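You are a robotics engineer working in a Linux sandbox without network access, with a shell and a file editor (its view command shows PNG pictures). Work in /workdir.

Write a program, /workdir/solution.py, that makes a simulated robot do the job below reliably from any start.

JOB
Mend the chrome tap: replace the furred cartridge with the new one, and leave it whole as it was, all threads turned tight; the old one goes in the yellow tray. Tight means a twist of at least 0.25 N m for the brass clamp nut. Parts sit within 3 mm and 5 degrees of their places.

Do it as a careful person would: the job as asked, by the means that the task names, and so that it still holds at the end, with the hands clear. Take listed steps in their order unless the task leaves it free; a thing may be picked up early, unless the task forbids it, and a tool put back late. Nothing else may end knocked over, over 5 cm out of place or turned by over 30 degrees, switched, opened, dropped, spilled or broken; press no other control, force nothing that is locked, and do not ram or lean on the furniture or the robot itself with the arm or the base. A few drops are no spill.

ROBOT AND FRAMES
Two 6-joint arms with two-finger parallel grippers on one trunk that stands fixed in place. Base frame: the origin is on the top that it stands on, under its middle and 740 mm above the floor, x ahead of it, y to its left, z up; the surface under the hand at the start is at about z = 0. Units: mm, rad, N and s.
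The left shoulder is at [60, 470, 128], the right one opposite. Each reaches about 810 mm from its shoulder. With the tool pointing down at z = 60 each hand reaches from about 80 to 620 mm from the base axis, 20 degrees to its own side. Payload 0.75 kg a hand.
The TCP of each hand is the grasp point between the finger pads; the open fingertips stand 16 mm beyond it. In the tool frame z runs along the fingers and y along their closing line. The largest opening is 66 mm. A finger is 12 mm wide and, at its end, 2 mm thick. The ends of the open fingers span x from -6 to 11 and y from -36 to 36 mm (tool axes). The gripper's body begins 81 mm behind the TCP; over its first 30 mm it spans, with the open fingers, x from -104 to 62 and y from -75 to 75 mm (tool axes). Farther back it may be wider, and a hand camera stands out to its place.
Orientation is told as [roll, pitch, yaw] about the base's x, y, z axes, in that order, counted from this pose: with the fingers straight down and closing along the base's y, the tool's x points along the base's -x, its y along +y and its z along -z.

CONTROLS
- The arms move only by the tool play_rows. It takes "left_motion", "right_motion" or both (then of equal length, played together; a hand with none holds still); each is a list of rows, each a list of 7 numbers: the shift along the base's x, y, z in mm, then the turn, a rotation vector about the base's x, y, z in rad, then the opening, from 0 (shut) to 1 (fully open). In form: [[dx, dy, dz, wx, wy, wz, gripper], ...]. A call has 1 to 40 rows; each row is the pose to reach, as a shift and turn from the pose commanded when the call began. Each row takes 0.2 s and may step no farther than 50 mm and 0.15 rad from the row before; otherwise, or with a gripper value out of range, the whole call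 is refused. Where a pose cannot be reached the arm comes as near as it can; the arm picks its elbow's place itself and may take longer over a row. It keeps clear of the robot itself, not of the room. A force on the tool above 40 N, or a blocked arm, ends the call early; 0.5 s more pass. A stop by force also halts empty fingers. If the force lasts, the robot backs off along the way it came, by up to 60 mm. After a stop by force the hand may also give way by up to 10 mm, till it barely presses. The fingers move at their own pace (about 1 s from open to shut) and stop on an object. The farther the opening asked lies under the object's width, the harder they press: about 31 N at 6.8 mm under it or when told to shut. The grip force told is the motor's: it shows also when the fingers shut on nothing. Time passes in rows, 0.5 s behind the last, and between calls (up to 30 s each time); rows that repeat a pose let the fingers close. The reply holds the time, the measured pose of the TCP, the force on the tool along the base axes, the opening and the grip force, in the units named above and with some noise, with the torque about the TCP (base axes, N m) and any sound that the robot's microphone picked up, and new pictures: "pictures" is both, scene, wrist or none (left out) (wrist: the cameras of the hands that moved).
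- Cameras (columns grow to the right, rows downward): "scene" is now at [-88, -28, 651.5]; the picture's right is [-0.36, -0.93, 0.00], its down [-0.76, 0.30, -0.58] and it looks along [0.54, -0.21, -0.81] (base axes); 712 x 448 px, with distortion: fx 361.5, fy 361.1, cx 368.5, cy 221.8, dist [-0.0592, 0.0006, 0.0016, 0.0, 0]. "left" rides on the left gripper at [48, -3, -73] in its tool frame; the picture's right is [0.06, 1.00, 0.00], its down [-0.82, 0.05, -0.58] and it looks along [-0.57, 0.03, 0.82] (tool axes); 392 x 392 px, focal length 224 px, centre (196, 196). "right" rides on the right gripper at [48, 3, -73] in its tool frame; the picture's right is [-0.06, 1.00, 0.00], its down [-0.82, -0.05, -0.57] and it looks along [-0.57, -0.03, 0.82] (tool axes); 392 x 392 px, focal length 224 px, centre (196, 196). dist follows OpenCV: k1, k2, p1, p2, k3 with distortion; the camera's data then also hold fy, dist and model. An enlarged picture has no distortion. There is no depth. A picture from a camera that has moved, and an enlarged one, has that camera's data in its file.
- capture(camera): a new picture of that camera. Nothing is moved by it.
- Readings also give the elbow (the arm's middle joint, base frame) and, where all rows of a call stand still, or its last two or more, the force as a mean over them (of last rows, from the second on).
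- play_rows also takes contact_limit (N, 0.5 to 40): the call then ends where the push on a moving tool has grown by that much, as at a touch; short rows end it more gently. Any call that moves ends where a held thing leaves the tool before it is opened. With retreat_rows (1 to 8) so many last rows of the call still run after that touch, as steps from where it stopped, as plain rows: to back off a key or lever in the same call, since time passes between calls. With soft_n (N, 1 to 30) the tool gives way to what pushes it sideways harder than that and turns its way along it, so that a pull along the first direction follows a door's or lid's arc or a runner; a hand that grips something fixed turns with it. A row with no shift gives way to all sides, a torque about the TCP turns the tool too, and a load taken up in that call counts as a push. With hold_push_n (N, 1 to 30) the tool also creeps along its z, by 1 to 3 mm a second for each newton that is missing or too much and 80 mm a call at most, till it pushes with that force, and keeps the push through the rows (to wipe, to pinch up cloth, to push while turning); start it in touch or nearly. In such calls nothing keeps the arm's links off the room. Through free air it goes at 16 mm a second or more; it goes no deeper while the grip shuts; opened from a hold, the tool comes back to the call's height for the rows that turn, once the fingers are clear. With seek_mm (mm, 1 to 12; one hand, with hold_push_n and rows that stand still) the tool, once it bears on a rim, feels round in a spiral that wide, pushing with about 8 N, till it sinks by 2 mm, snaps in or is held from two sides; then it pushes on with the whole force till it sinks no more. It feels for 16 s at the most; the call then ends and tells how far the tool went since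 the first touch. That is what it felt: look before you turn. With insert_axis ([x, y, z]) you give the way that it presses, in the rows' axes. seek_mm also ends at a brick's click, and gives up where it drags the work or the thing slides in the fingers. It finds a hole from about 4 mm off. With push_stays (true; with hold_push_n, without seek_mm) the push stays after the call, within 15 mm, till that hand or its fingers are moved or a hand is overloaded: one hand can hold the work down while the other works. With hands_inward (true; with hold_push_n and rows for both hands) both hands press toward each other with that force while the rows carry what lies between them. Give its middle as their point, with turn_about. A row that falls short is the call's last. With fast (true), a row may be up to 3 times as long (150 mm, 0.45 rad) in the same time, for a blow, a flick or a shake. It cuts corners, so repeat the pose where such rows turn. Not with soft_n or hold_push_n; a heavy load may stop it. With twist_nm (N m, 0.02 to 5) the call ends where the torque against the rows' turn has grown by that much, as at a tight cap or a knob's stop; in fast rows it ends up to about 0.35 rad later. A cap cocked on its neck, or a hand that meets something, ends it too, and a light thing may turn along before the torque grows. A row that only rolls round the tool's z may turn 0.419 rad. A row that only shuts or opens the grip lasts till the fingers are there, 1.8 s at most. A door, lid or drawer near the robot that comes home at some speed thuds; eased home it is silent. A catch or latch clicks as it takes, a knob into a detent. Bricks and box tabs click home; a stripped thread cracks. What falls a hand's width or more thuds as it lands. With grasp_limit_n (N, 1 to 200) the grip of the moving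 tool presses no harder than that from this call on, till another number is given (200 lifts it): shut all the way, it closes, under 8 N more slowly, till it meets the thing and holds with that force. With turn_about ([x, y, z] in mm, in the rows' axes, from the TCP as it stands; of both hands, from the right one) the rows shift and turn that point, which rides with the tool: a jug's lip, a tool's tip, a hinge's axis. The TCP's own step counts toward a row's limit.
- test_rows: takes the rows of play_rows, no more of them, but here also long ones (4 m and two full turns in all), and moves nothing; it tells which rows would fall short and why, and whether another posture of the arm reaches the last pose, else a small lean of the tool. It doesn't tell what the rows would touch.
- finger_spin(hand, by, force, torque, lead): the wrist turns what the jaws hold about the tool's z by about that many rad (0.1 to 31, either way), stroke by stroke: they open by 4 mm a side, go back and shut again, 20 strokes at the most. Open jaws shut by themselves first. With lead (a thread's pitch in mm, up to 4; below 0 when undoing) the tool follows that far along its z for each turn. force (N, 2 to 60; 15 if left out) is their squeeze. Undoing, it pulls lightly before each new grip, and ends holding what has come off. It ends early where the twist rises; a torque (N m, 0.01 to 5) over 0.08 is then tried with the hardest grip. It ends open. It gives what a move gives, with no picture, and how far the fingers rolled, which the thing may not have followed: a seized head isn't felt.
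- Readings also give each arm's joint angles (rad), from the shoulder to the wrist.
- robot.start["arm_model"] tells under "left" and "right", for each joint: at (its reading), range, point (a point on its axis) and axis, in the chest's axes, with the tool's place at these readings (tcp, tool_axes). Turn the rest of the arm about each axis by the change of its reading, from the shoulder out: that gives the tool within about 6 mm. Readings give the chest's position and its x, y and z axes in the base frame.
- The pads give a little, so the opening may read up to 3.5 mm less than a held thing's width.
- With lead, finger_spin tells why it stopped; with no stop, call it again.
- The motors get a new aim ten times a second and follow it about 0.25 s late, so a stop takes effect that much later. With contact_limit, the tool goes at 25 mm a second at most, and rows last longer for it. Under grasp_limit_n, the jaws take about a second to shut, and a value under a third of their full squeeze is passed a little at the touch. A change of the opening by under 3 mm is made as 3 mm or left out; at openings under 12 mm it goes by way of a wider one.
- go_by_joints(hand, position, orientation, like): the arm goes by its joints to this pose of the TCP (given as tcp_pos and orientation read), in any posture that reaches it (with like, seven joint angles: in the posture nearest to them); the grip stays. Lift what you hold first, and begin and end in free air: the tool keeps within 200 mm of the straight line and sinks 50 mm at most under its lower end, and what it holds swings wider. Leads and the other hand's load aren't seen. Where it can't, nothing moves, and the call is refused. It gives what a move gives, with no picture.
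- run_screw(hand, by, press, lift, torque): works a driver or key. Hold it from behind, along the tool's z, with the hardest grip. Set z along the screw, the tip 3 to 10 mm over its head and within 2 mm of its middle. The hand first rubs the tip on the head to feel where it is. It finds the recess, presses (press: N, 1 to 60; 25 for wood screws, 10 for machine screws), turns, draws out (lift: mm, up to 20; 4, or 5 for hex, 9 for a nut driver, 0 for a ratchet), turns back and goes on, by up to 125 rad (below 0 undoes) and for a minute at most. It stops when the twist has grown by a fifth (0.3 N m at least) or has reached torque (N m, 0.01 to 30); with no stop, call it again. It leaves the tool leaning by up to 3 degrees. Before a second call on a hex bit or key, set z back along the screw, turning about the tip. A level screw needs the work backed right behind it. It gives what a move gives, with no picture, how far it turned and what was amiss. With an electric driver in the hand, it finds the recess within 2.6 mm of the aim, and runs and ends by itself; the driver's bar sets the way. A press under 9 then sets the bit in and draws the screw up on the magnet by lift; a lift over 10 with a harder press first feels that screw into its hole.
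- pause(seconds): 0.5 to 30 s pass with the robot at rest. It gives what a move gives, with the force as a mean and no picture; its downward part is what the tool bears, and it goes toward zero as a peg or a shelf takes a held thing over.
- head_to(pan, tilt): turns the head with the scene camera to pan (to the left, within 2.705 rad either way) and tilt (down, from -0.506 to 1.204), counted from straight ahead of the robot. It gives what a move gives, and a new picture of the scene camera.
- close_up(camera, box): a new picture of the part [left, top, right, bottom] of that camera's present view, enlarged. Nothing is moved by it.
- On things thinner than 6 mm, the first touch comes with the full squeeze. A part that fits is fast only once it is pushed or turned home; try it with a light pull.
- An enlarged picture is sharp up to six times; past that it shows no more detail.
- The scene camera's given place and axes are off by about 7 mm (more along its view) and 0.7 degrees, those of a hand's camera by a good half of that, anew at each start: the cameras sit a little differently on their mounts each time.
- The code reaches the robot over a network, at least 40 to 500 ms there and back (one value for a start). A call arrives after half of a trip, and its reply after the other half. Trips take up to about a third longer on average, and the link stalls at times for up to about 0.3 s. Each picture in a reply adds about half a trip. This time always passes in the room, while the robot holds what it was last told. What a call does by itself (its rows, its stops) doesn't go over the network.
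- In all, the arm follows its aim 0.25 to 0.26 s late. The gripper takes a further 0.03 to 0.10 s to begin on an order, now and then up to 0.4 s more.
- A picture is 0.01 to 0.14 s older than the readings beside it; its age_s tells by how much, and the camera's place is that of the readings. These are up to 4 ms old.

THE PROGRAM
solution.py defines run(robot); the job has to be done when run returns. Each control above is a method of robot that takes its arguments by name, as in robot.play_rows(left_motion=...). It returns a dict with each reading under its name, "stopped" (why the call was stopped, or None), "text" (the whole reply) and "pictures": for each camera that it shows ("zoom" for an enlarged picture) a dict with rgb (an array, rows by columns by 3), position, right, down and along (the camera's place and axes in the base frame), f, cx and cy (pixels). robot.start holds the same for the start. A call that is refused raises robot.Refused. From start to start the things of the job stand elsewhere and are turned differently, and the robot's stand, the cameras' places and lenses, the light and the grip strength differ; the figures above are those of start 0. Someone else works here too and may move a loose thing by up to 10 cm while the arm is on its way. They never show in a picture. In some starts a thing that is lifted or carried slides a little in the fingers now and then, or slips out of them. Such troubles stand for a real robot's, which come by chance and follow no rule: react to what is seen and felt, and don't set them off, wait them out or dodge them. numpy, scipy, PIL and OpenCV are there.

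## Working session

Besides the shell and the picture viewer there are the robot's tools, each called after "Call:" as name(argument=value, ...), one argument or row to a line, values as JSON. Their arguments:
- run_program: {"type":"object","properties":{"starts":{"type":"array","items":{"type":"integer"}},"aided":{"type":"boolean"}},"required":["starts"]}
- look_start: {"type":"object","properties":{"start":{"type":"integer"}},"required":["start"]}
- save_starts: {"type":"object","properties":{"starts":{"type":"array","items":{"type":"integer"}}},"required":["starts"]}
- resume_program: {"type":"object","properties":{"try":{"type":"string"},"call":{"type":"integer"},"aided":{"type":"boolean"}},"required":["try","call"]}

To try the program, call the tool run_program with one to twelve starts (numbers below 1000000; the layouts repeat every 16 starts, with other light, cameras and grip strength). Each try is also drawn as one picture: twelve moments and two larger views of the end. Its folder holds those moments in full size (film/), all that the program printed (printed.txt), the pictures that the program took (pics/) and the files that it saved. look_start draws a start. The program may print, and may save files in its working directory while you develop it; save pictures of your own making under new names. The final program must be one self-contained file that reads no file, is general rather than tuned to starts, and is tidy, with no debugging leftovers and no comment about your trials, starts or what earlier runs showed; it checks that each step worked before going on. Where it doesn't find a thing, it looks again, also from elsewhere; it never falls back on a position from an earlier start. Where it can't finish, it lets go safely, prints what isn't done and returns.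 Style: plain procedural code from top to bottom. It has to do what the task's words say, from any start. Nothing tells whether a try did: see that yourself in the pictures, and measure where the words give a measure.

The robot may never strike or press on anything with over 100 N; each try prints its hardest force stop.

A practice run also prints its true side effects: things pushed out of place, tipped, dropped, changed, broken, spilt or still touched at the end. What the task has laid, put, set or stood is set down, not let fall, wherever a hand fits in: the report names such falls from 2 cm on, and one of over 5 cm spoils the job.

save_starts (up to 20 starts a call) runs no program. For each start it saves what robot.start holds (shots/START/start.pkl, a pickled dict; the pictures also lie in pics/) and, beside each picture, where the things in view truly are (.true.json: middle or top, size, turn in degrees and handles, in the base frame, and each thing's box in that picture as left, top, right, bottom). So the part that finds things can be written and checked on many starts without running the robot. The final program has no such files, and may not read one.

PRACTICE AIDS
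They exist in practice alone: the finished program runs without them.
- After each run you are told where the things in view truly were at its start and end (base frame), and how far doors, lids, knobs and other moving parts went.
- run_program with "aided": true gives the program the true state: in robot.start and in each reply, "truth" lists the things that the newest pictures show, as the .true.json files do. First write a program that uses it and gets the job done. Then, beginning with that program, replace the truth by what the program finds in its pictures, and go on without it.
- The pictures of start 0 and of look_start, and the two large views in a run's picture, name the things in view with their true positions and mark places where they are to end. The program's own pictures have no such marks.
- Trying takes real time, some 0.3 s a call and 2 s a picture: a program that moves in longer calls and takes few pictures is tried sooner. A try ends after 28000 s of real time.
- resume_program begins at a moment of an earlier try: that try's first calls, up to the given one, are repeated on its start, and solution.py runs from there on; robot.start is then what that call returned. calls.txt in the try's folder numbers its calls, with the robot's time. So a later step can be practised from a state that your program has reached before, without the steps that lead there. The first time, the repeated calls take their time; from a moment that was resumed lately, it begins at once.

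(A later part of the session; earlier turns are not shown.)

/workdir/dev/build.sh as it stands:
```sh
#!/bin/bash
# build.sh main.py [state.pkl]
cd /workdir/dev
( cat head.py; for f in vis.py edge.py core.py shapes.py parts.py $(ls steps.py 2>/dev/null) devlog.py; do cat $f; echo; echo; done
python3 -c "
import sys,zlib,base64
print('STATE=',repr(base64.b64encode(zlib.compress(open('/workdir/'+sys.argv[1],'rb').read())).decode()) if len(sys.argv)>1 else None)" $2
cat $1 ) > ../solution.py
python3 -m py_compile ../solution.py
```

```bash
cd /workdir/dev; cat parts.py
```

```text
PADS = 4.
YAW = -35.
STEM_TOP = 158.
SLANT = dict(left=0., right=28.)
AWAY = dict(left=np.array([-30., 40., 30.]), right=np.array([-25., -40., 20.]))


def rest_pose(hand):
    return aimed([-130, 230, 220], -45) if hand == 'left' else aimed([-130, -330, 230], 30)


def upright(xy, z, turn=0.):
    return pose(rotation([0, 0, np.radians(turn)]), [xy[0], xy[1], z])


def at_height(T, z):
    return moved(T, [0, 0, z - T[2, 3]])


def heading(T):
    return np.degrees(np.arctan2(-T[0, 1], T[1, 1]))


def over(xy, z, yaw, tilt=0., pads=PADS):
    """Tool pose that has the middle of the pads over xy."""
    return aimed([xy[0], xy[1], z], yaw, tilt) @ pose(np.eye(3), [-pads, 0, 0])


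def holding(name, P, yaw, tilt=0.):
    """The tool pose that grips the part standing at P."""
    return over(P[:2, 3], P[2, 3] + PARTS[name]['hold'], yaw, tilt, 0 if name == 'nut' else PADS)


def grip(job, hand, opening):
    if opening:
        job[hand]['load'] = None
    play(job, hand, [np.zeros(6)], opening)
    return job['now'][hand + '_gripper_width']


def settle(job, hand, goal, within=1.5):
    for _ in range(4):
        miss = gap(goal, tool(job, hand))
        if np.linalg.norm(miss[:2]) < within and abs(miss[2]) < 1.7 * within and np.linalg.norm(miss[3:]) < .025:
            return
        go(job, hand, goal)


def approach(job, hand, goal, step=14.):
    """Go straight up or down to the goal in short legs, righting the course after each."""
    for _ in range(3 + int(abs(tool(job, hand)[2, 3] - goal[2, 3]) / step)):
        rest = tool(job, hand)[2, 3] - goal[2, 3]
        if abs(rest) < 4:
            return
        go(job, hand, moved(goal, [0, 0, rest * (1 - 1 / np.ceil(abs(rest) / step))]), 7)


def push_down(job, hand, force, rows=10, **options):
    q = joints(job, hand)
    down = chain(job[hand], q)[0][:3, :3] @ tool_at(job, hand, q)[:3, :3].T @ [0, 0, -1]
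    return play(job, hand, [np.zeros(6)] * rows, hold_push_n=force, insert_axis=down.tolist(), **options)


def roll(job, angle, pitch=0., pace=.4, **options):
    """Turn the left hand's last joint alone, anticlockwise from above, following a thread of this pitch."""
    up = -job['left']['axis']
    n = int(np.ceil(abs(angle) / pace))
    return play(job, 'left', [np.r_[up * pitch / (2 * np.pi), up] * angle * (i + 1) / n for i in range(n)], **options)


def wind_to(job, angle):
    """Roll the open left hand till its last joint reads angle; a wobble on the way shows where that joint's axis lies."""
    arm, whole = job['left'], angle - joints(job, 'left')[5]
    legs = int(np.ceil(abs(whole) / 3.2))
    for _ in range(legs):
        before = read_pose(job, 'left')[:3, 2]
        roll(job, whole / legs)
        wobble = read_pose(job, 'left')[:3, 2] - before
        if np.linalg.norm(wobble) > .025 and abs(whole) > 1.5:
            R = rotation(-arm['axis'] * whole / legs)
            axis = arm['axis'] + R @ np.linalg.pinv(R - np.eye(3), 1e-3) @ wobble
            arm['axis'] = axis / np.linalg.norm(axis)


def take_hold(job, hand, name, P):
    """Shut the fingers on the part that stands at P; true if they have it."""
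    arm = job[hand]
    width = grip(job, hand, 0)
    T = tool(job, hand)
    arm['load'], arm['held'] = name, inv(T) @ upright(P[:2, 3], P[2, 3], heading(P if name == 'lever' else T))
    arm['held'][1, 3] = 0
    return abs(width - PARTS[name]['width']) < 3


def part_at(job, hand):
    return tool(job, hand) @ job[hand]['held']


def check_hold(job, hand):
    name = job[hand]['load']
    if 'left the tool' in job['now']['text'] or job['now'][hand + '_gripper_width'] < PARTS[name]['width'] - 6:
        job['places'][name] = part_at(job, hand)
        raise Slipped('the %s slipped out of the fingers' % name)


def see_held(job, hand):
    """Measure how the part lies in the fingers."""
    check_hold(job, hand)
    arm = job[hand]
    pic, part = look(job, hand), PARTS[arm['load']]
    turn = np.degrees(np.arctan2(*arm['held'][1, :2]))
    guess, freedom = turned(part_at(job, hand), -turn), (.02, .1, .1 * ('dots' in part))
    fits = [fit_part(pic, part, guess, (10, 2, 10), freedom, [turn])]
    if fits[0][1] < .7:
        fits += [fit_part(pic, part, guess @ small([0, 0, 0, 0, lean, 0]), (12, 2, 14), freedom, [turn]) for lean in (-.15, .15, -.3, .3)]
    P, seen = max(fits, key=lambda fit: fit[1])
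    if seen > .55:
        arm['held'] = inv(tool(job, hand)) @ P
    return pic


def carry(job, hand, P, pace=25., **options):
    go(job, hand, P @ inv(job[hand]['held']), pace, **options)
    check_hold(job, hand)


def line_up(job, hand, target):
    for _ in range(3):
        for _ in range(3):
            carry(job, hand, target, 7)
            if np.linalg.norm(gap(target, part_at(job, hand))[:2]) < .9:
                break
        see_held(job, hand)
        if np.linalg.norm(gap(target, part_at(job, hand))[:2]) < 1.2:
            return


def push_home(job, hand, turn):
    """Lower the held part over the tap's axis till it is on its seat, or nearly."""
    name = job[hand]['load']
    part = PARTS[name]
    for feeling in (dict(), dict(), dict(seek_mm=3), dict(seek_mm=4), dict(seek_mm=5)):
        line_up(job, hand, upright(job['axis'], part['meets'] + 5, turn))
        push_down(job, hand, 8, 18, **feeling)
        see_held(job, hand)
        P = part_at(job, hand)
        if P[2, 3] < part['seat'] + part['slack'] and P[2, 2] > .99:
            return
        approach(job, hand, moved(tool(job, hand), [0, 0, part['meets'] + 7 - P[2, 3]]), 25)
    raise Trouble('the %s does not go down on to the tap' % name)


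def let_go(job, hand):
    grip(job, hand, 1)
    approach(job, hand, at_height(tool(job, hand), 190), 25)


def come_over_tap(job):
    above = over(job['axis'], 190, YAW)
    go(job, 'left', moved(above, AWAY['left']), 30, 1.)
    go(job, 'left', above, 20, rest=1)


def leave_tap(job, hand):
    go(job, hand, moved(tool(job, hand), AWAY[hand]), 12)


def withdraw(job, hand):
    """Take the hand up and away to its place of rest."""
    here = tool(job, hand)
    if np.linalg.norm(gap(rest_pose(hand), here)[:3]) < 30:
        return
    if here[2, 3] < 185:
        approach(job, hand, at_height(here, 190), 25 if np.hypot(*here[:2, 3]) < 90 else 200)
    if np.hypot(*here[:2, 3]) < 40:
        leave_tap(job, hand)
    go(job, hand, rest_pose(hand), 30)


def see_on_tap(job, name, reach=(4, 4, 0)):
    P, seen = fit_part(look(job, 'left'), PARTS[name], upright(job['axis'], PARTS[name]['seat']), reach, (0, 0, .1 * (name == 'lever')))
    return P if seen > .65 else None


def see_stem(job):
    """The pose of the cartridge in the tap, its y axis along the dark bar on its neck; None if it isn't made out."""
    wide = look(job, 'left')
    guess = upright(job['axis'], 146)
    middle = project(lens(wide), wide['T'], guess[:3, 3]) * 294 / 392 + VIEW[:2]
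    pic = look(job, 'left', np.r_[middle - 65, middle + 65])
    P, seen = fit_part(pic, PARTS['stem'], guess, (4, 4, 3), (.01, .01, .05), range(0, 90, 6))
    eye = apply(inv(P), pic['T'][:3, 3])
    along_y, along_x = colours_at(pic, P, [(0, 6.3 * np.sign(eye[1]), 0), (6.3 * np.sign(eye[0]), 0, 0)]).sum(1)
    return turned(P, 90 * (along_x < along_y)) if seen > .65 else None


def see_on_mat(job, hand, name, xy, reach):
    pic, part = look(job, hand), PARTS[name]
    P, seen = fit_part(pic, part, upright(xy, MAT_Z + part['height']), (reach, reach, 0))
    if name == 'lever':
        P, seen = fit_part(pic, part, P, (2, 2, 0), (0, 0, .1), range(0, 180, 10))
        dots = colours_at(pic, P, [(0, y, 0) for y in part['dots']])
        P = turned(P, 180 * (dots[0, 0] > dots[1, 0]))
    places, score = colour_match(pic, name)
    tinted = score[np.linalg.norm(places - P[:2, 3], axis=2) < 20].max(initial=0) > .1
    return P if seen > (.65 if tinted else .9) else None


def scene_view(job):
    """An enlarged picture of the mat from the scene camera, with the hands out of the way."""
    withdraw(job, 'left')
    withdraw(job, 'right')
    corners = [(x, y, z) for x in (-240, 140) for y in (-340, 340) for z in (0, 60)]
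    pic = picture(job, 'scene', box_round(job['overview'], apply(inv(job['base'] @ told_pose(job['overview'])), corners), 1.59))
    pic['T'] = job['base'] @ told_pose(pic)
    return pic


def bearing(job, hand, xy):
    """The direction from the hand's shoulder to a place, in degrees."""
    x, y = np.array(xy) - apply(job['base'], job[hand]['points'][0])[:2]
    return np.degrees(np.arctan2(y, x))


def obstacles(job, name):
    """Points on the tops of the tap, its slab, the leaflet and the other parts that lie about."""
    points = [circle(25, 165), line((0, 10, 106), (-170, 10, 106)), line((0, -10, 106), (-170, -10, 106))]
    points += [line((-75, y, 33), (75, y, 33), 20) for y in (-98, 98)] + [line((134 + .7 * z, -200, z), (134 + .7 * z, 200, z), 30) for z in (20, 70, 120)]
    points = [p[:, :3] for p in points]
    for other, P in job['places'].items():
        if other != name:
            points.append(apply(P, circle(PARTS[other]['radius'], 0)[:, :3]))
        if other == 'lever':
            points.append(apply(P, np.vstack([line((-28, y, 0), (-95, y, 0)) for y in (-7, 7)])[:, :3]))
    return np.vstack(points)


def clear_yaw(job, hand, name, P):
    """A yaw, as near the usual one as may be, at which the open hand gets down round the part at P."""
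    usual = bearing(job, hand, P[:2, 3]) if hand == 'right' else YAW + heading(P) * (name == 'lever')
    points, levels, half = obstacles(job, name), [-81, -60, 15], min(33, PARTS[name]['width'] / 2 + 10)

    def merit(change):
        goal = holding(name, P, usual + change, SLANT[hand])
        x, y, z = apply(inv(goal), points).T
        room = np.max([z - 15, np.abs(y) - np.interp(z, levels, [75, half + 41, half + 2]),
                       x - np.interp(z, levels, [62, 40, 9]), np.interp(z, levels, [-104, -30, -1]) - x], 0)
        return min(room.min(), 7) - abs(change) / 100 - joints_for(job, hand, goal)[1]
    return usual + max((0, -15, 15, 55, 70, 85) if name == 'lever' else range(-90, 91, 15), key=merit)


def inspect(job, hand, name, xy):
    """Look at a place on the mat from above; the part's pose if it is there."""
    above = holding(name, upright(xy, MAT_Z + PARTS[name]['height']), YAW if hand == 'left' else bearing(job, hand, xy), SLANT[hand])
    if joints_for(job, hand, at_height(above, 130))[1] > 5:
        return None
    here = tool(job, hand)
    if here[2, 3] < 110:
        go(job, hand, at_height(here, 130), 25)
    if here[2, 3] > 150 or abs(xy[1]) < 100:
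        go(job, hand, at_height(above, 170 if abs(xy[1]) > 100 else 200), 30, 1.)
    go(job, hand, at_height(above, 125 if abs(xy[1]) > 70 else 190), 25, 1., rest=1)
    return see_on_mat(job, hand, name, xy, 30)


def find(job, hand, name):
    """The pose of a loose part: where it last was, or else where the scene camera or the hand's own shows its colour."""
    last = job['places'][name][:2, 3] if name in job['places'] else None
    P = None if last is None else inspect(job, hand, name, last)
    side = 1 if hand == 'left' else -1
    for station in (None, (-20, 190 * side), (-130, 190 * side)):
        if P is not None:
            break
        if station is None:
            pic = scene_view(job)
        else:
            withdraw(job, hand)
            go(job, hand, over(station, 215, -45 * side), 30, rest=1)
            pic = look(job, hand, None)
        for xy in colour_spots(pic, name):
            if P is None and all(np.linalg.norm(Q[:2, 3] - xy) > 25 for other, Q in job['places'].items() if other != name):
                P = inspect(job, hand, name, xy)
    if P is None:
        raise Trouble('the %s was not found' % name)
    job['places'][name] = P
    return P


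def fetch(job, hand, name):
    """Find a loose part and lift it."""
    for _ in range(5):
        P = find(job, hand, name)
        yaw = clear_yaw(job, hand, name, P)
        if abs(yaw - heading(tool(job, hand))) > 20:
            go(job, hand, at_height(holding(name, P, yaw, SLANT[hand]), tool(job, hand)[2, 3]))
        go(job, hand, moved(holding(name, P, yaw, SLANT[hand]), [0, 0, 40]), 15, 1., rest=1)
        P = see_on_mat(job, hand, name, P[:2, 3], 10)
        if P is None:
            continue
        if name in ('ring', 'nut'):
            grip(job, hand, (PARTS[name]['width'] + 20) / 66)
        approach(job, hand, holding(name, P, yaw, SLANT[hand]))
        settle(job, hand, holding(name, P, yaw, SLANT[hand]), 1.3)
        if take_hold(job, hand, name, P):
            del job['places'][name]
            go(job, hand, moved(tool(job, hand), [0, 0, 50]), 12, rest=1)
            see_held(job, hand)
            return
        grip(job, hand, (PARTS[name]['width'] + 18) / 67)
    raise Trouble('the fingers do not get hold of the ' + name)
```

```bash
cd /workdir/dev; cat steps.py devlog.py m1.py t34.py lab.py lg.py tr.py
```

```text
def regrip_nut(job, top, angle):
    """Open, wind the last joint to angle and take the nut again."""
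    P = upright(job['axis'], top)
    grip(job, 'left', .85)
    settle(job, 'left', holding('nut', P, heading(tool(job, 'left'))), 2.5)
    wind_to(job, angle)
    settle(job, 'left', holding('nut', P, heading(tool(job, 'left'))))
    if not take_hold(job, 'left', 'nut', P):
        raise Trouble('the fingers do not get hold of the nut')


def unscrew(job):
    for stroke in range(8):
        regrip_nut(job, PARTS['nut']['seat'] + min(1.25 * stroke, 4.5), -2.6)
        roll(job, 5.2, 1.5)
        if stroke >= 3:
            here = tool(job, 'left')
            approach(job, 'left', moved(here, [0, 0, 10]))
            see_held(job, 'left')
            if part_at(job, 'left')[2, 3] > 141:
                return
            go(job, 'left', here, 5)
    raise Trouble('the nut does not come off its thread')


def take_off(job, name, P):
    part = PARTS[name]
    approach(job, 'left', holding(name, P, YAW))
    if name == 'nut':
        unscrew(job)
    else:
        settle(job, 'left', holding(name, P, YAW))
        if not take_hold(job, 'left', name, P):
            raise Slipped('the fingers missed the ' + name)
    if name == 'lever':
        play(job, 'left', ramp(np.array([0, 0, 26., 0, 0, 0]), 13))
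        check_hold(job, 'left')
    for _ in range(2):
        above = at_height(part_at(job, 'left'), STEM_TOP + part['height'] + 12)
        above[:2, 3] = job['axis']
        approach(job, 'left', above @ inv(job['left']['held']))
        see_held(job, 'left')
        if part_at(job, 'left')[2, 3] > above[2, 3] - 6:
            break
    leave_tap(job, 'left')


def set_down(job, name):
    part = PARTS[name]
    turn = 0 if name == 'lever' else YAW
    if name == 'nut':
        roll(job, np.radians((YAW - heading(tool(job, 'left'))) % 360 - 360))
    P = upright(part['place'], MAT_Z + part['height'], turn)
    carry(job, 'left', upright([-30, 110], 165 + part['height'], turn), 30)
    carry(job, 'left', moved(P, [0, 0, 70]), 30)
    carry(job, 'left', moved(P, [0, 0, 18]), 15, rest=1)
    see_held(job, 'left')
    push_down(job, 'left', 6)
    job['places'][name] = at_height(part_at(job, 'left'), P[2, 3])
    grip(job, 'left', 1)
    go(job, 'left', moved(tool(job, 'left'), [0, 0, 80]), 20)
    go(job, 'left', over([-30, 110], 200, YAW), 30)


def strip(job, name):
    """Take a part off the tap and lay it on the mat."""
    for attempt in range(5):
        come_over_tap(job)
        P = see_on_tap(job, name, (4, 4, 8 * bool(attempt)))
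        if P is None and attempt:
            return leave_tap(job, 'left')
        if P is None:
            raise Trouble('the %s is not to be seen on the tap' % name)
        if name in ('shroud', 'nut') and not attempt:
            job['axis'] = P[:2, 3]
        try:
            take_off(job, name, P)
            return set_down(job, name)
        except Slipped:
            grip(job, 'left', 1)
            withdraw(job, 'left')
    raise Trouble('the %s does not come off' % name)


def put_on(job, name):
    part = PARTS[name]
    turn = 0 if name == 'lever' else YAW
    clear = upright(job['axis'], STEM_TOP + part['height'] + 13, turn)
    carry(job, 'left', upright([-30, 110], 165 + part['height'], turn), 30)
    carry(job, 'left', moved(clear, AWAY['left']), 30)
    carry(job, 'left', clear, 12, rest=1)
    see_held(job, 'left')
    if clear[2, 3] > part['meets'] + 25:
        carry(job, 'left', at_height(clear, (clear[2, 3] + part['meets'] + 5) / 2), 7)
    push_home(job, 'left', turn)


def tighten(job):
    """Run the nut down its thread, then turn it on slowly till it resists with well over the twist asked for."""
    rolled = 0.
    for stroke in range(10):
        regrip_nut(job, max(133, 137.5 - rolled / 4.19), 2.6)
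        if not stroke:
            push_down(job, 'left', 4, 3)
        start, fast = joints(job, 'left')[5], rolled < 11
        reply = roll(job, -5.2 if fast else -3.9, 1.5, .4 if fast else .1, twist_nm=.25)
        rolled += start - joints(job, 'left')[5]
        if reply['stopped'] and rolled > 11:
            break
    else:
        raise Trouble('the nut does not run down its thread')
    for attempt in range(5):
        regrip_nut(job, 133, .5 + .13 * attempt)
        if 'torque' in (roll(job, -.5, pace=.025, twist_nm=.35)['stopped'] or ''):
            return
    raise Trouble('the nut does not come tight')


def press_home(job, name):
    """Press the shroud or the lever down with the fingertips till it snaps in."""
    above = over(job['axis'], PARTS[name]['seat'] + 26, YAW)
    for attempt in range(4):
        if 'snap' in job['heard']:
            return
        grip(job, 'left', .45)
        approach(job, 'left', above)
        settle(job, 'left', above, 2)
        push_down(job, 'left', 30 if attempt else 24, 12)
        if attempt > 1 and 'snap' not in job['heard']:
            play(job, 'left', ramp(np.array([0, 0, -24., 0, 0, 0]), 3))
        approach(job, 'left', over(job['axis'], 193, YAW), 25)
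    if 'snap' not in job['heard']:
        raise Trouble('the %s does not snap in' % name)


def refit(job, name):
    """Put a part back on the tap and make it fast."""
    for attempt in range(5):
        job['heard'] = ''
        try:
            fetch(job, 'left', name)
            put_on(job, name)
            if name == 'nut':
                tighten(job)
            let_go(job, 'left')
            go(job, 'left', over(job['axis'], 190, YAW), 15, rest=1)
        except Slipped:
            grip(job, 'left', 1)
            withdraw(job, 'left')
            continue
        P = see_on_tap(job, name, (2, 2, 8))
        if P is None or P[2, 3] > PARTS[name]['seat'] + PARTS[name]['slack']:
            raise Trouble('the %s does not sit on the tap' % name)
        if name in ('shroud', 'lever'):
            press_home(job, name)
        return leave_tap(job, 'left')
    raise Trouble('the %s keeps slipping out of the fingers' % name)


def find_tray(job):
    pic = scene_view(job)
    fits = [fit_part(pic, PARTS['tray'], upright(xy, 39), (35, 35, 0), (0, 0, .05), range(-90, 90, 6)) for xy in colour_spots(pic, 'tray')[:2]]
    if not fits:
        raise Trouble('the yellow tray was not found')
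    return max(fits, key=lambda fit: fit[1])[0]


def true_up(job, pic, name):
    """Correct the right arm's place by where its picture shows a part of the tap."""
    known = upright(job['axis'], PARTS[name]['seat'])
    P, seen = fit_part(pic, PARTS[name], known, (5, 5, 5), (0, 0, .03 * (name == 'stem')))
    if seen > .45:
        job['right']['trim'] = moved(job['right']['trim'], known[:3, 3] - P[:3, 3])
    return seen > .45


def take_old(job):
    yaw = bearing(job, 'right', job['axis'])
    P = upright(job['axis'], PARTS['cartridge']['seat'])
    above = over(job['axis'], 190, yaw, 35)
    go(job, 'right', moved(above, 2 * AWAY['right']), 30, 1.)
    go(job, 'right', above, 20, rest=1)
    if not true_up(job, look(job, 'right'), 'stem'):
        raise Trouble('the old cartridge is not to be seen in the tap')
    approach(job, 'right', holding('cartridge', P, yaw, 35))
    settle(job, 'right', holding('cartridge', P, yaw, 35))
    if not take_hold(job, 'right', 'cartridge', P):
        raise Slipped('the fingers missed the old cartridge')
    approach(job, 'right', moved(tool(job, 'right'), [0, 0, 52]))
    see_held(job, 'right')
    leave_tap(job, 'right')


def lying_in(tray):
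    return upright(tray[:2, 3], 50.5, 110 + heading(tray)) @ small([16, 0, 0, 0, np.radians(65), 0])


def lay_in_tray(job, tray):
    for attempt in range(3):
        carry(job, 'right', upright([-100, -150], 190, 70), 30)
        carry(job, 'right', moved(lying_in(tray), [0, 0, 75]), 30, rest=1)
        see_held(job, 'right')
        tray, seen = fit_part(look(job, 'right', None), PARTS['tray'], tray, (20, 20, 0), (0, 0, .05))
        if seen > .33:
            break
        tray = find_tray(job)
    else:
        raise Trouble('the yellow tray is not where it seemed to be')
    carry(job, 'right', moved(lying_in(tray), [0, 0, 25]), 12)
    carry(job, 'right', moved(lying_in(tray), [0, 0, 10]), 8)
    push_down(job, 'right', 4, 8)
    grip(job, 'right', .55)
    go(job, 'right', moved(tool(job, 'right'), [0, 0, 90]), 15, rest=1)


def put_in(job):
    yaw = bearing(job, 'right', job['axis'])
    clear = upright(job['axis'], PARTS['cartridge']['meets'] + 15, yaw)
    carry(job, 'right', moved(clear, 2 * AWAY['right']), 30)
    carry(job, 'right', clear, 15, rest=1)
    true_up(job, see_held(job, 'right'), 'socket')
    push_home(job, 'right', yaw)
    let_go(job, 'right')
    withdraw(job, 'right')


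def turn_home(job):
    """Turn the new cartridge till its tongue drops into the slot."""
    come_over_tap(job)
    for attempt in range(7):
        P = see_stem(job)
        if P is None:
            go(job, 'left', over(job['axis'], 188, YAW + 12 * (-1) ** attempt), 15, rest=1)
            continue
        off = (heading(P) + 90) % 180 - 90
        if P[2, 3] < 146 and abs(off) < 3 + attempt / 2:
            return leave_tap(job, 'left')
        goal = over(job['axis'], P[2, 3] - 3, YAW, pads=0)
        approach(job, 'left', goal)
        settle(job, 'left', goal, 1.2)
        grip(job, 'left', 0)
        roll(job, np.radians(-off), pace=.2)
        push_down(job, 'left', 5, 6)
        let_go(job, 'left')
        go(job, 'left', over(job['axis'], 188, YAW), 15, rest=1)
    raise Trouble('the new cartridge does not drop into its slot')
import json, pickle, base64, zlib, traceback
np.set_printoptions(precision=3,suppress=True,linewidth=200)
JOB={}
class Logger:
    def __init__(s,robot,n=0):
        s.robot=robot;s.start=robot.start;s.Refused=robot.Refused;s.n=n-1;s.job=None;s.truth={};s.note('start',{},robot.start)
    def note(s,name,kw,r):
        s.n+=1
        d={k:v for k,v in r.items() if k!='pictures'}
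        for c,p in r.get('pictures',{}).items():
            cv2.imwrite('p%03d_%s.png'%(s.n,c),p['rgb'][:,:,::-1]); d.setdefault('pics',{})[c]={k:v for k,v in p.items() if k!='rgb'}
        tr=r.get('truth') or []
        if r.get('pictures'): s.truth={}
        for t in (tr['things'] if isinstance(tr,dict) else tr):
            if 'centre' in t: s.truth[t['name']]=t
        x={}
        j=s.job
        if j and 'left' in j and 'right' in j and 'base' in j:
            old=j['now']
            if 'left_tcp_pos' in r: j['now']=r
            for h in('left','right'): x[h]=tool(j,h);x[h+'_mount']=j[h]['mount']
            j['now']=old
        extra=[l[:110] for l in r.get('text','').split('\n') if l.startswith(('heard','stopped','left hand','right hand'))]
        if extra: say('!!',*extra)
        with open('log.jsonl','a') as f: f.write(json.dumps(dict(n=s.n,call=name,kw=kw,r=d,x=x),default=lambda o:np.array(o).tolist())+'\n')
        return r
    def __getattr__(s,name):
        return lambda **kw: s.note(name,kw,getattr(s.robot,name)(**kw))
def say(*a):
    with open('dev.txt','a') as f: print(JOB['robot'].n if JOB else 0,*a,file=f)
def show(job,t='',h='left'):
    r=job['now'];T=tool(job,h);e=np.degrees(Rot.from_matrix(T[:3,:3]@DOWN).as_euler('xyz'))
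    say(t,'p',T[:3,3].round(1),'o',e.round(1),'F',r[h+'_contact_force'],'Tz',r[h+'_wrist_torque'][2],'w',r[h+'_gripper_width'],'q6 %.2f'%r[h+'_joint angles'][-1])
def save_state(job):
    j={k:v for k,v in job.items() if k not in('robot','now')}
    for h in('left','right'): j[h]=dict(j[h],pic=None,views=[{k:v for k,v in w.items() if k!='pic'} for w in j[h]['views']])
    j['n']=job['robot'].n
    pickle.dump(j,open('state_%d.pkl'%job['robot'].n,'wb'))
def dev_job(robot):
    old=pickle.loads(zlib.decompress(base64.b64decode(STATE))) if STATE else {}
    robot=Logger(robot,old.pop('n',0));job=JOB;job.update(robot=robot,now=robot.start,axis=np.zeros(2),places={},heard='')
    job.update(old)
    robot.job=job
    return job
def truths(*names):
    return ' '.join('%s %s y%d t%d'%(k.split()[0][:3] if 'cartr' in k else '',[int(c) for c in t['centre']],t['yaw'],t['tilt']) for k,t in JOB['robot'].truth.items() if any(n in k for n in names))
def hook(name,before=None,after=None):
    if name not in globals(): return
    f=globals()[name]
    def g(*a,**k):
        if before: before(*a,**k)
        r=f(*a,**k)
        if after: after(r,*a,**k)
        return r
    globals()[name]=g
def _fit(r,pic,part,guess,reach,*a,**k):
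    name=[k for k,v in PARTS.items() if v is part];name=name[0] if name else '?';P=r[0]
    say('  fit',name,tuple(reach),P[:3,3].round(1),'lean',np.degrees(P[:2,2]).round(1),'seen %.2f'%r[1],'| T',truths(dict(socket='body',stem='cartr').get(name,name)))
hook('fit_part',after=_fit)
hook('see_held',after=lambda r,job,h:say('  held',job[h]['held'][:3,3].round(1),'yaw %.1f'%heading(part_at(job,h))))
hook('see_stem',after=lambda r,job:r is None or say('  stem yaw %.1f'%heading(r)))
hook('take_hold',after=lambda r,job,h,n,P:show(job,'grip '+n,h))
hook('push_down',after=lambda r,job,h,f,*a,**k:show(job,'push %s %s'%(f,k or ''),h))
hook('roll',after=lambda r,job,a,*b,**k:(job['now']['left_gripper_width']<50) and show(job,'roll %.2f'%a))
hook('calibrate',after=lambda r,job,h:len(job[h]['views'])>3 and say('calibration',h,round(r,2),len(job[h]['views'])))
hook('fit_outline',after=lambda r,views,*a,**k:len(views)==2 and say('fingers',r[0].round(3),round(r[1],2)))
for _n in 'strip set_down refit find put_on tighten press_home take_old lay_in_tray put_in turn_home'.split():
    hook(_n,before=lambda job,*a,_n=_n,**k:(say('==',_n,*[x for x in a if isinstance(x,str)]),save_state(job)))
hook('clear_yaw',after=lambda r,*a:say('  yaw %.0f'%r))
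hook('colour_spots',after=lambda r,pic,n:say('  spots',n,[q.round().tolist() for q in r]))
def _cm(r,pic,name):
    JOB_last[:]=[r]
JOB_last=[]
hook('colour_match',after=_cm)
hook('see_on_mat',after=lambda r,*a:r is None or say('  tint %.2f'%JOB_last[0][1][np.linalg.norm(JOB_last[0][0]-r[:2,3],axis=2)<20].max()))
def run(robot):
    job=dev_job(robot)
    try:
        get_ready(job)
        for name in ('lever','shroud','nut','ring'): strip(job,name)
        tray=find_tray(job)
        take_old(job);lay_in_tray(job,tray);fetch(job,'right','cartridge');put_in(job);turn_home(job)
        for name in ('ring','nut','shroud','lever'): refit(job,name)
        come_over_tap(job);see_on_tap(job,'lever',(2,2,8))
        withdraw(job,'left')
        print('done')
    except Exception as e:
        say(traceback.format_exc()[-600:]);print('FAILED',job['robot'].n,repr(e))
        picture(job,'scene')
from lab import *
import re,time
# offline check of see_on_mat / see_stem / see_held / clear_yaw on logged pictures
for s in (5,7):
    run='026_start%d'%s;L=load(run);job=state(run);job['heard']='';job['axis']=np.array([.7,0]);job['places']={}
    for l in open('/workdir/runs/%s/dev.txt'%run):
        m=re.match(r'(\d+) +fit (\w+) \((\d+), (\d+), (\d+)\) \[([^\]]*)\].*seen (\S+)(.*)',l)
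        if not m: continue
        n,name,reach=int(m[1]),m[2],tuple(map(int,m.group(3,4,5)));xyz=np.array(m[6].split(),float)
        hand='right' if name=='cartridge' else 'left'
        job['now']=[d for d in L if d['n']<n and 'clock' in d['r']][-1]['r']
        if reach[2]==0 and name!='tray' and xyz[2]<100:
            p=shot(L,n,hand=hand);look=lambda *a:p;t=time.time()
            P=see_on_mat(job,hand,name,xyz[:2]+3,reach[0]);pl,sc=colour_match(p,name)
            print(n,name,None if P is None else (P[:2,3].round(1),round(heading(P),1),round(float(sc[np.linalg.norm(pl-P[:2,3],axis=2)<20].max()),2),round(clear_yaw(job,hand,name,P))),round(time.time()-t,1))
        if name=='stem' and reach==(2,2,5):
            ps=[shot(L,n),shot(L,n-1)];look=lambda *a:ps.pop()
            P=see_stem(job);print(n,'stem',None if P is None else (P[:3,3].round(1),round(heading(P),1)),m[8][:40])
        if name=='lever' and reach==(10,2,10):
            p=shot(L,n);look=lambda *a:p;job['left']['load']='lever';job['left']['held']=turned(pose(DOWN,[3.5,0,-5.5]),35);_t=tool;tool=lambda *a:p['tool']
            see_held(job,'left');print(n,'held',job['left']['held'][:3,3],heading(part_at(job,'left')));tool=_t
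from an import *
import pickle,glob,os
for f in ('head','vis','edge','core','shapes','parts','steps'):
    if os.path.exists('/workdir/dev/%s.py'%f): exec(open('/workdir/dev/%s.py'%f).read())
def state(run):
    return pickle.load(open(sorted(glob.glob('/workdir/runs/%s/state_*.pkl'%run))[0],'rb'))
def shot(L,n,slab=None,hand='left'):
    d=[d for d in L if d['n']==n][0];p=rgb(list(d['r']['pics'].values())[0])
    p['tool']=np.array(d['x'][hand]);p['mount']=np.array(d['x'][hand+'_mount']);p['T']=p['tool']@p['mount'];p['width']=d['r'].get(hand+'_gripper_width')
    if slab:
        v=locate(slab,p,p['T'],False)
        if v and v['sigma']<.4: p['T']=v['T'];p['tool']=v['T']@inv(p['mount']);p['sigma']=v['sigma']
    return p
def overlay(p,pts,scale=2,col=(0,255,0),img=None):
    im=cv2.resize(p['rgb'][:,:,::-1],None,fx=scale,fy=scale,interpolation=cv2.INTER_CUBIC) if img is None else img
    for q in pts:
        if np.all(np.abs(q)<5000): cv2.circle(im,tuple(np.round(((q+.5)*scale-.5)*16).astype(int).tolist()),16,col,-1,cv2.LINE_AA,4)
    return im
def sheet(ims,cols,w=None,out='/workdir/pics/a.png'):
    if w: ims=[cv2.resize(i,(w,int(i.shape[0]*w/i.shape[1])),interpolation=cv2.INTER_AREA) for i in ims]
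    H=max(i.shape[0] for i in ims);W=max(i.shape[1] for i in ims);M=np.zeros((H*((len(ims)+cols-1)//cols),W*cols,3),np.uint8)
    for k,i in enumerate(ims): M[k//cols*H:k//cols*H+i.shape[0],k%cols*W:k%cols*W+i.shape[1]]=i
    cv2.imwrite(out,M)
import sys
from an import *
L=load(sys.argv[1]);a,b=int(sys.argv[2]),int(sys.argv[3]);h=sys.argv[4] if len(sys.argv)>4 else 'left'
for d in L:
    if a<=d['n']<=b:
        r=d['r'];kw=dict(d['kw']);m=kw.pop(h+'_motion',None)
        if h+'_tcp_pos' not in r or d['call']!='play_rows': print(d['n'],d['call']);continue
        T=np.array(d['x'][h]);e=np.degrees(Rot.from_matrix(T[:3,:3]@R0).as_euler('xyz'))
        print(d['n'],'cmd',None if m is None else (len(m),np.round(m[-1],2).tolist()),kw if m else '','->',T[:3,3].round(1),e.round(1),'F',r[h+'_contact_force'],'Tz',r[h+'_wrist_torque'][2],'w',r[h+'_gripper_width'],'q6',r[h+'_joint angles'][-1],(r['stopped'] or '')[:60])
import sys
from an import *
L=load(sys.argv[1]);a,b=int(sys.argv[2]),int(sys.argv[3])
for d in L:
    t=d['r'].get('truth')
    if a<=d['n']<=b and t and d['r'].get('pics'):
        print(d['n'],[(x['name'][-9:],x['centre'],x['yaw'],x['tilt']) for x in t if 'centre' in x and any(k in x['name'] for k in sys.argv[4:])])
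```

```bash
cd /workdir/dev; python3 t34.py 2>&1 | tail -20
```

```text
Traceback (most recent call last):
  File "/workdir/dev/t34.py", line 21, in <module>
    see_held(job,'left');print(n,'held',job['left']['held'][:3,3],heading(part_at(job,'left')));tool=_t
    ~~~~~~~~^^^^^^^^^^^^
  File "<string>", line 110, in see_held
  File "<string>", line 268, in look
  File "<string>", line 159, in picture
  File "<string>", line 29, in act
KeyError: 'robot'
```

```bash
cd /workdir/dev; sed -i 's/^from lab import \*/from lab import *\nimport lab/; s/;look=lambda/;lab.look=lambda/g; s/_t=tool;tool=lambda/_t=lab.tool;lab.tool=lambda/; s/;tool=_t/;lab.tool=_t/' t34.py; python3 t34.py 2>&1 | tail -40
```

```text
53 held [ 4.337  0.094 -7.068] 0.5565853678522856
58 held [ 4.318  0.108 -7.001] 0.06236073335033648
184 cartridge (array([  79.8, -160.6]), np.float64(0.0), 0.61, 44) 0.4
189 cartridge (array([  80.1, -160.7]), np.float64(0.0), 0.83, 44) 0.3
212 stem None  | T new [291, -9, 122] y-114 t3 fur [14
227 stem (array([  0.7,  -0.3, 145. ]), np.float64(107.1))  | T new [290, -9, 122] y-162 t0 fur [14
241 stem (array([  0.9,  -1.4, 142.8]), np.float64(-177.8))  | T new [290, -9, 118] y-87 t0 fur [142
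245 ring (array([ 37.9, 144.2]), np.float64(-0.0), 0.74, -50) 0.3
247 ring (array([ 37.6, 144.2]), np.float64(0.0), 0.74, -50) 0.3
278 nut (array([-50.8, 151.8]), np.float64(-0.0), 0.8, -50) 0.3
280 nut (array([-50.5, 152.5]), np.float64(0.0), 0.84, -20) 0.3
354 shroud (array([ -1.4, 237. ]), np.float64(-0.0), 0.78, -35) 0.3
356 shroud (array([ -1.1, 236.8]), np.float64(-0.0), 0.71, -35) 0.3
384 lever (array([-99.6, 240. ]), np.float64(-0.4), 0.79, -35) 0.4
386 lever (array([-98.9, 239.8]), np.float64(-0.6), 0.8, -36) 0.3
394 held [ 2.004 -0.265 -6.272] 0.19040901011503364
398 held [ 2.21  -0.272 -6.56 ] 1.4007233940318196
401 held [ 2.334 -0.111 -6.631] 9.465186177122334
403 held [ 2.364 -0.087 -6.65 ] 9.26248847166864
405 held [10.243 -0.338 -7.183] 13.36660598411991
56 held [ 6.279  0.302 -6.167] 1.5124952061425603
61 held [ 6.387  0.209 -6.237] -0.6982672557599647
189 cartridge (array([ -32.8, -146.9]), np.float64(-0.0), 0.75, 50) 0.4
195 cartridge (array([ -33.3, -146.7]), np.float64(-0.0), 0.82, 50) 0.3
214 stem (array([  2.5,   0.1, 145.5]), np.float64(159.3))  | T new [390, 42, 121] y-111 t2 fur [24
227 stem (array([  0.7,  -0.9, 143.4]), np.float64(2.2))  | T new [390, 40, 118] y-87 t0 fur [245
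231 ring (array([ 33. , 145.5]), np.float64(0.0), 0.74, -50) 0.3
233 ring None 0.1
```

```bash
cd /workdir/dev; ./build.sh m1.py
```

```text
(no output)
```

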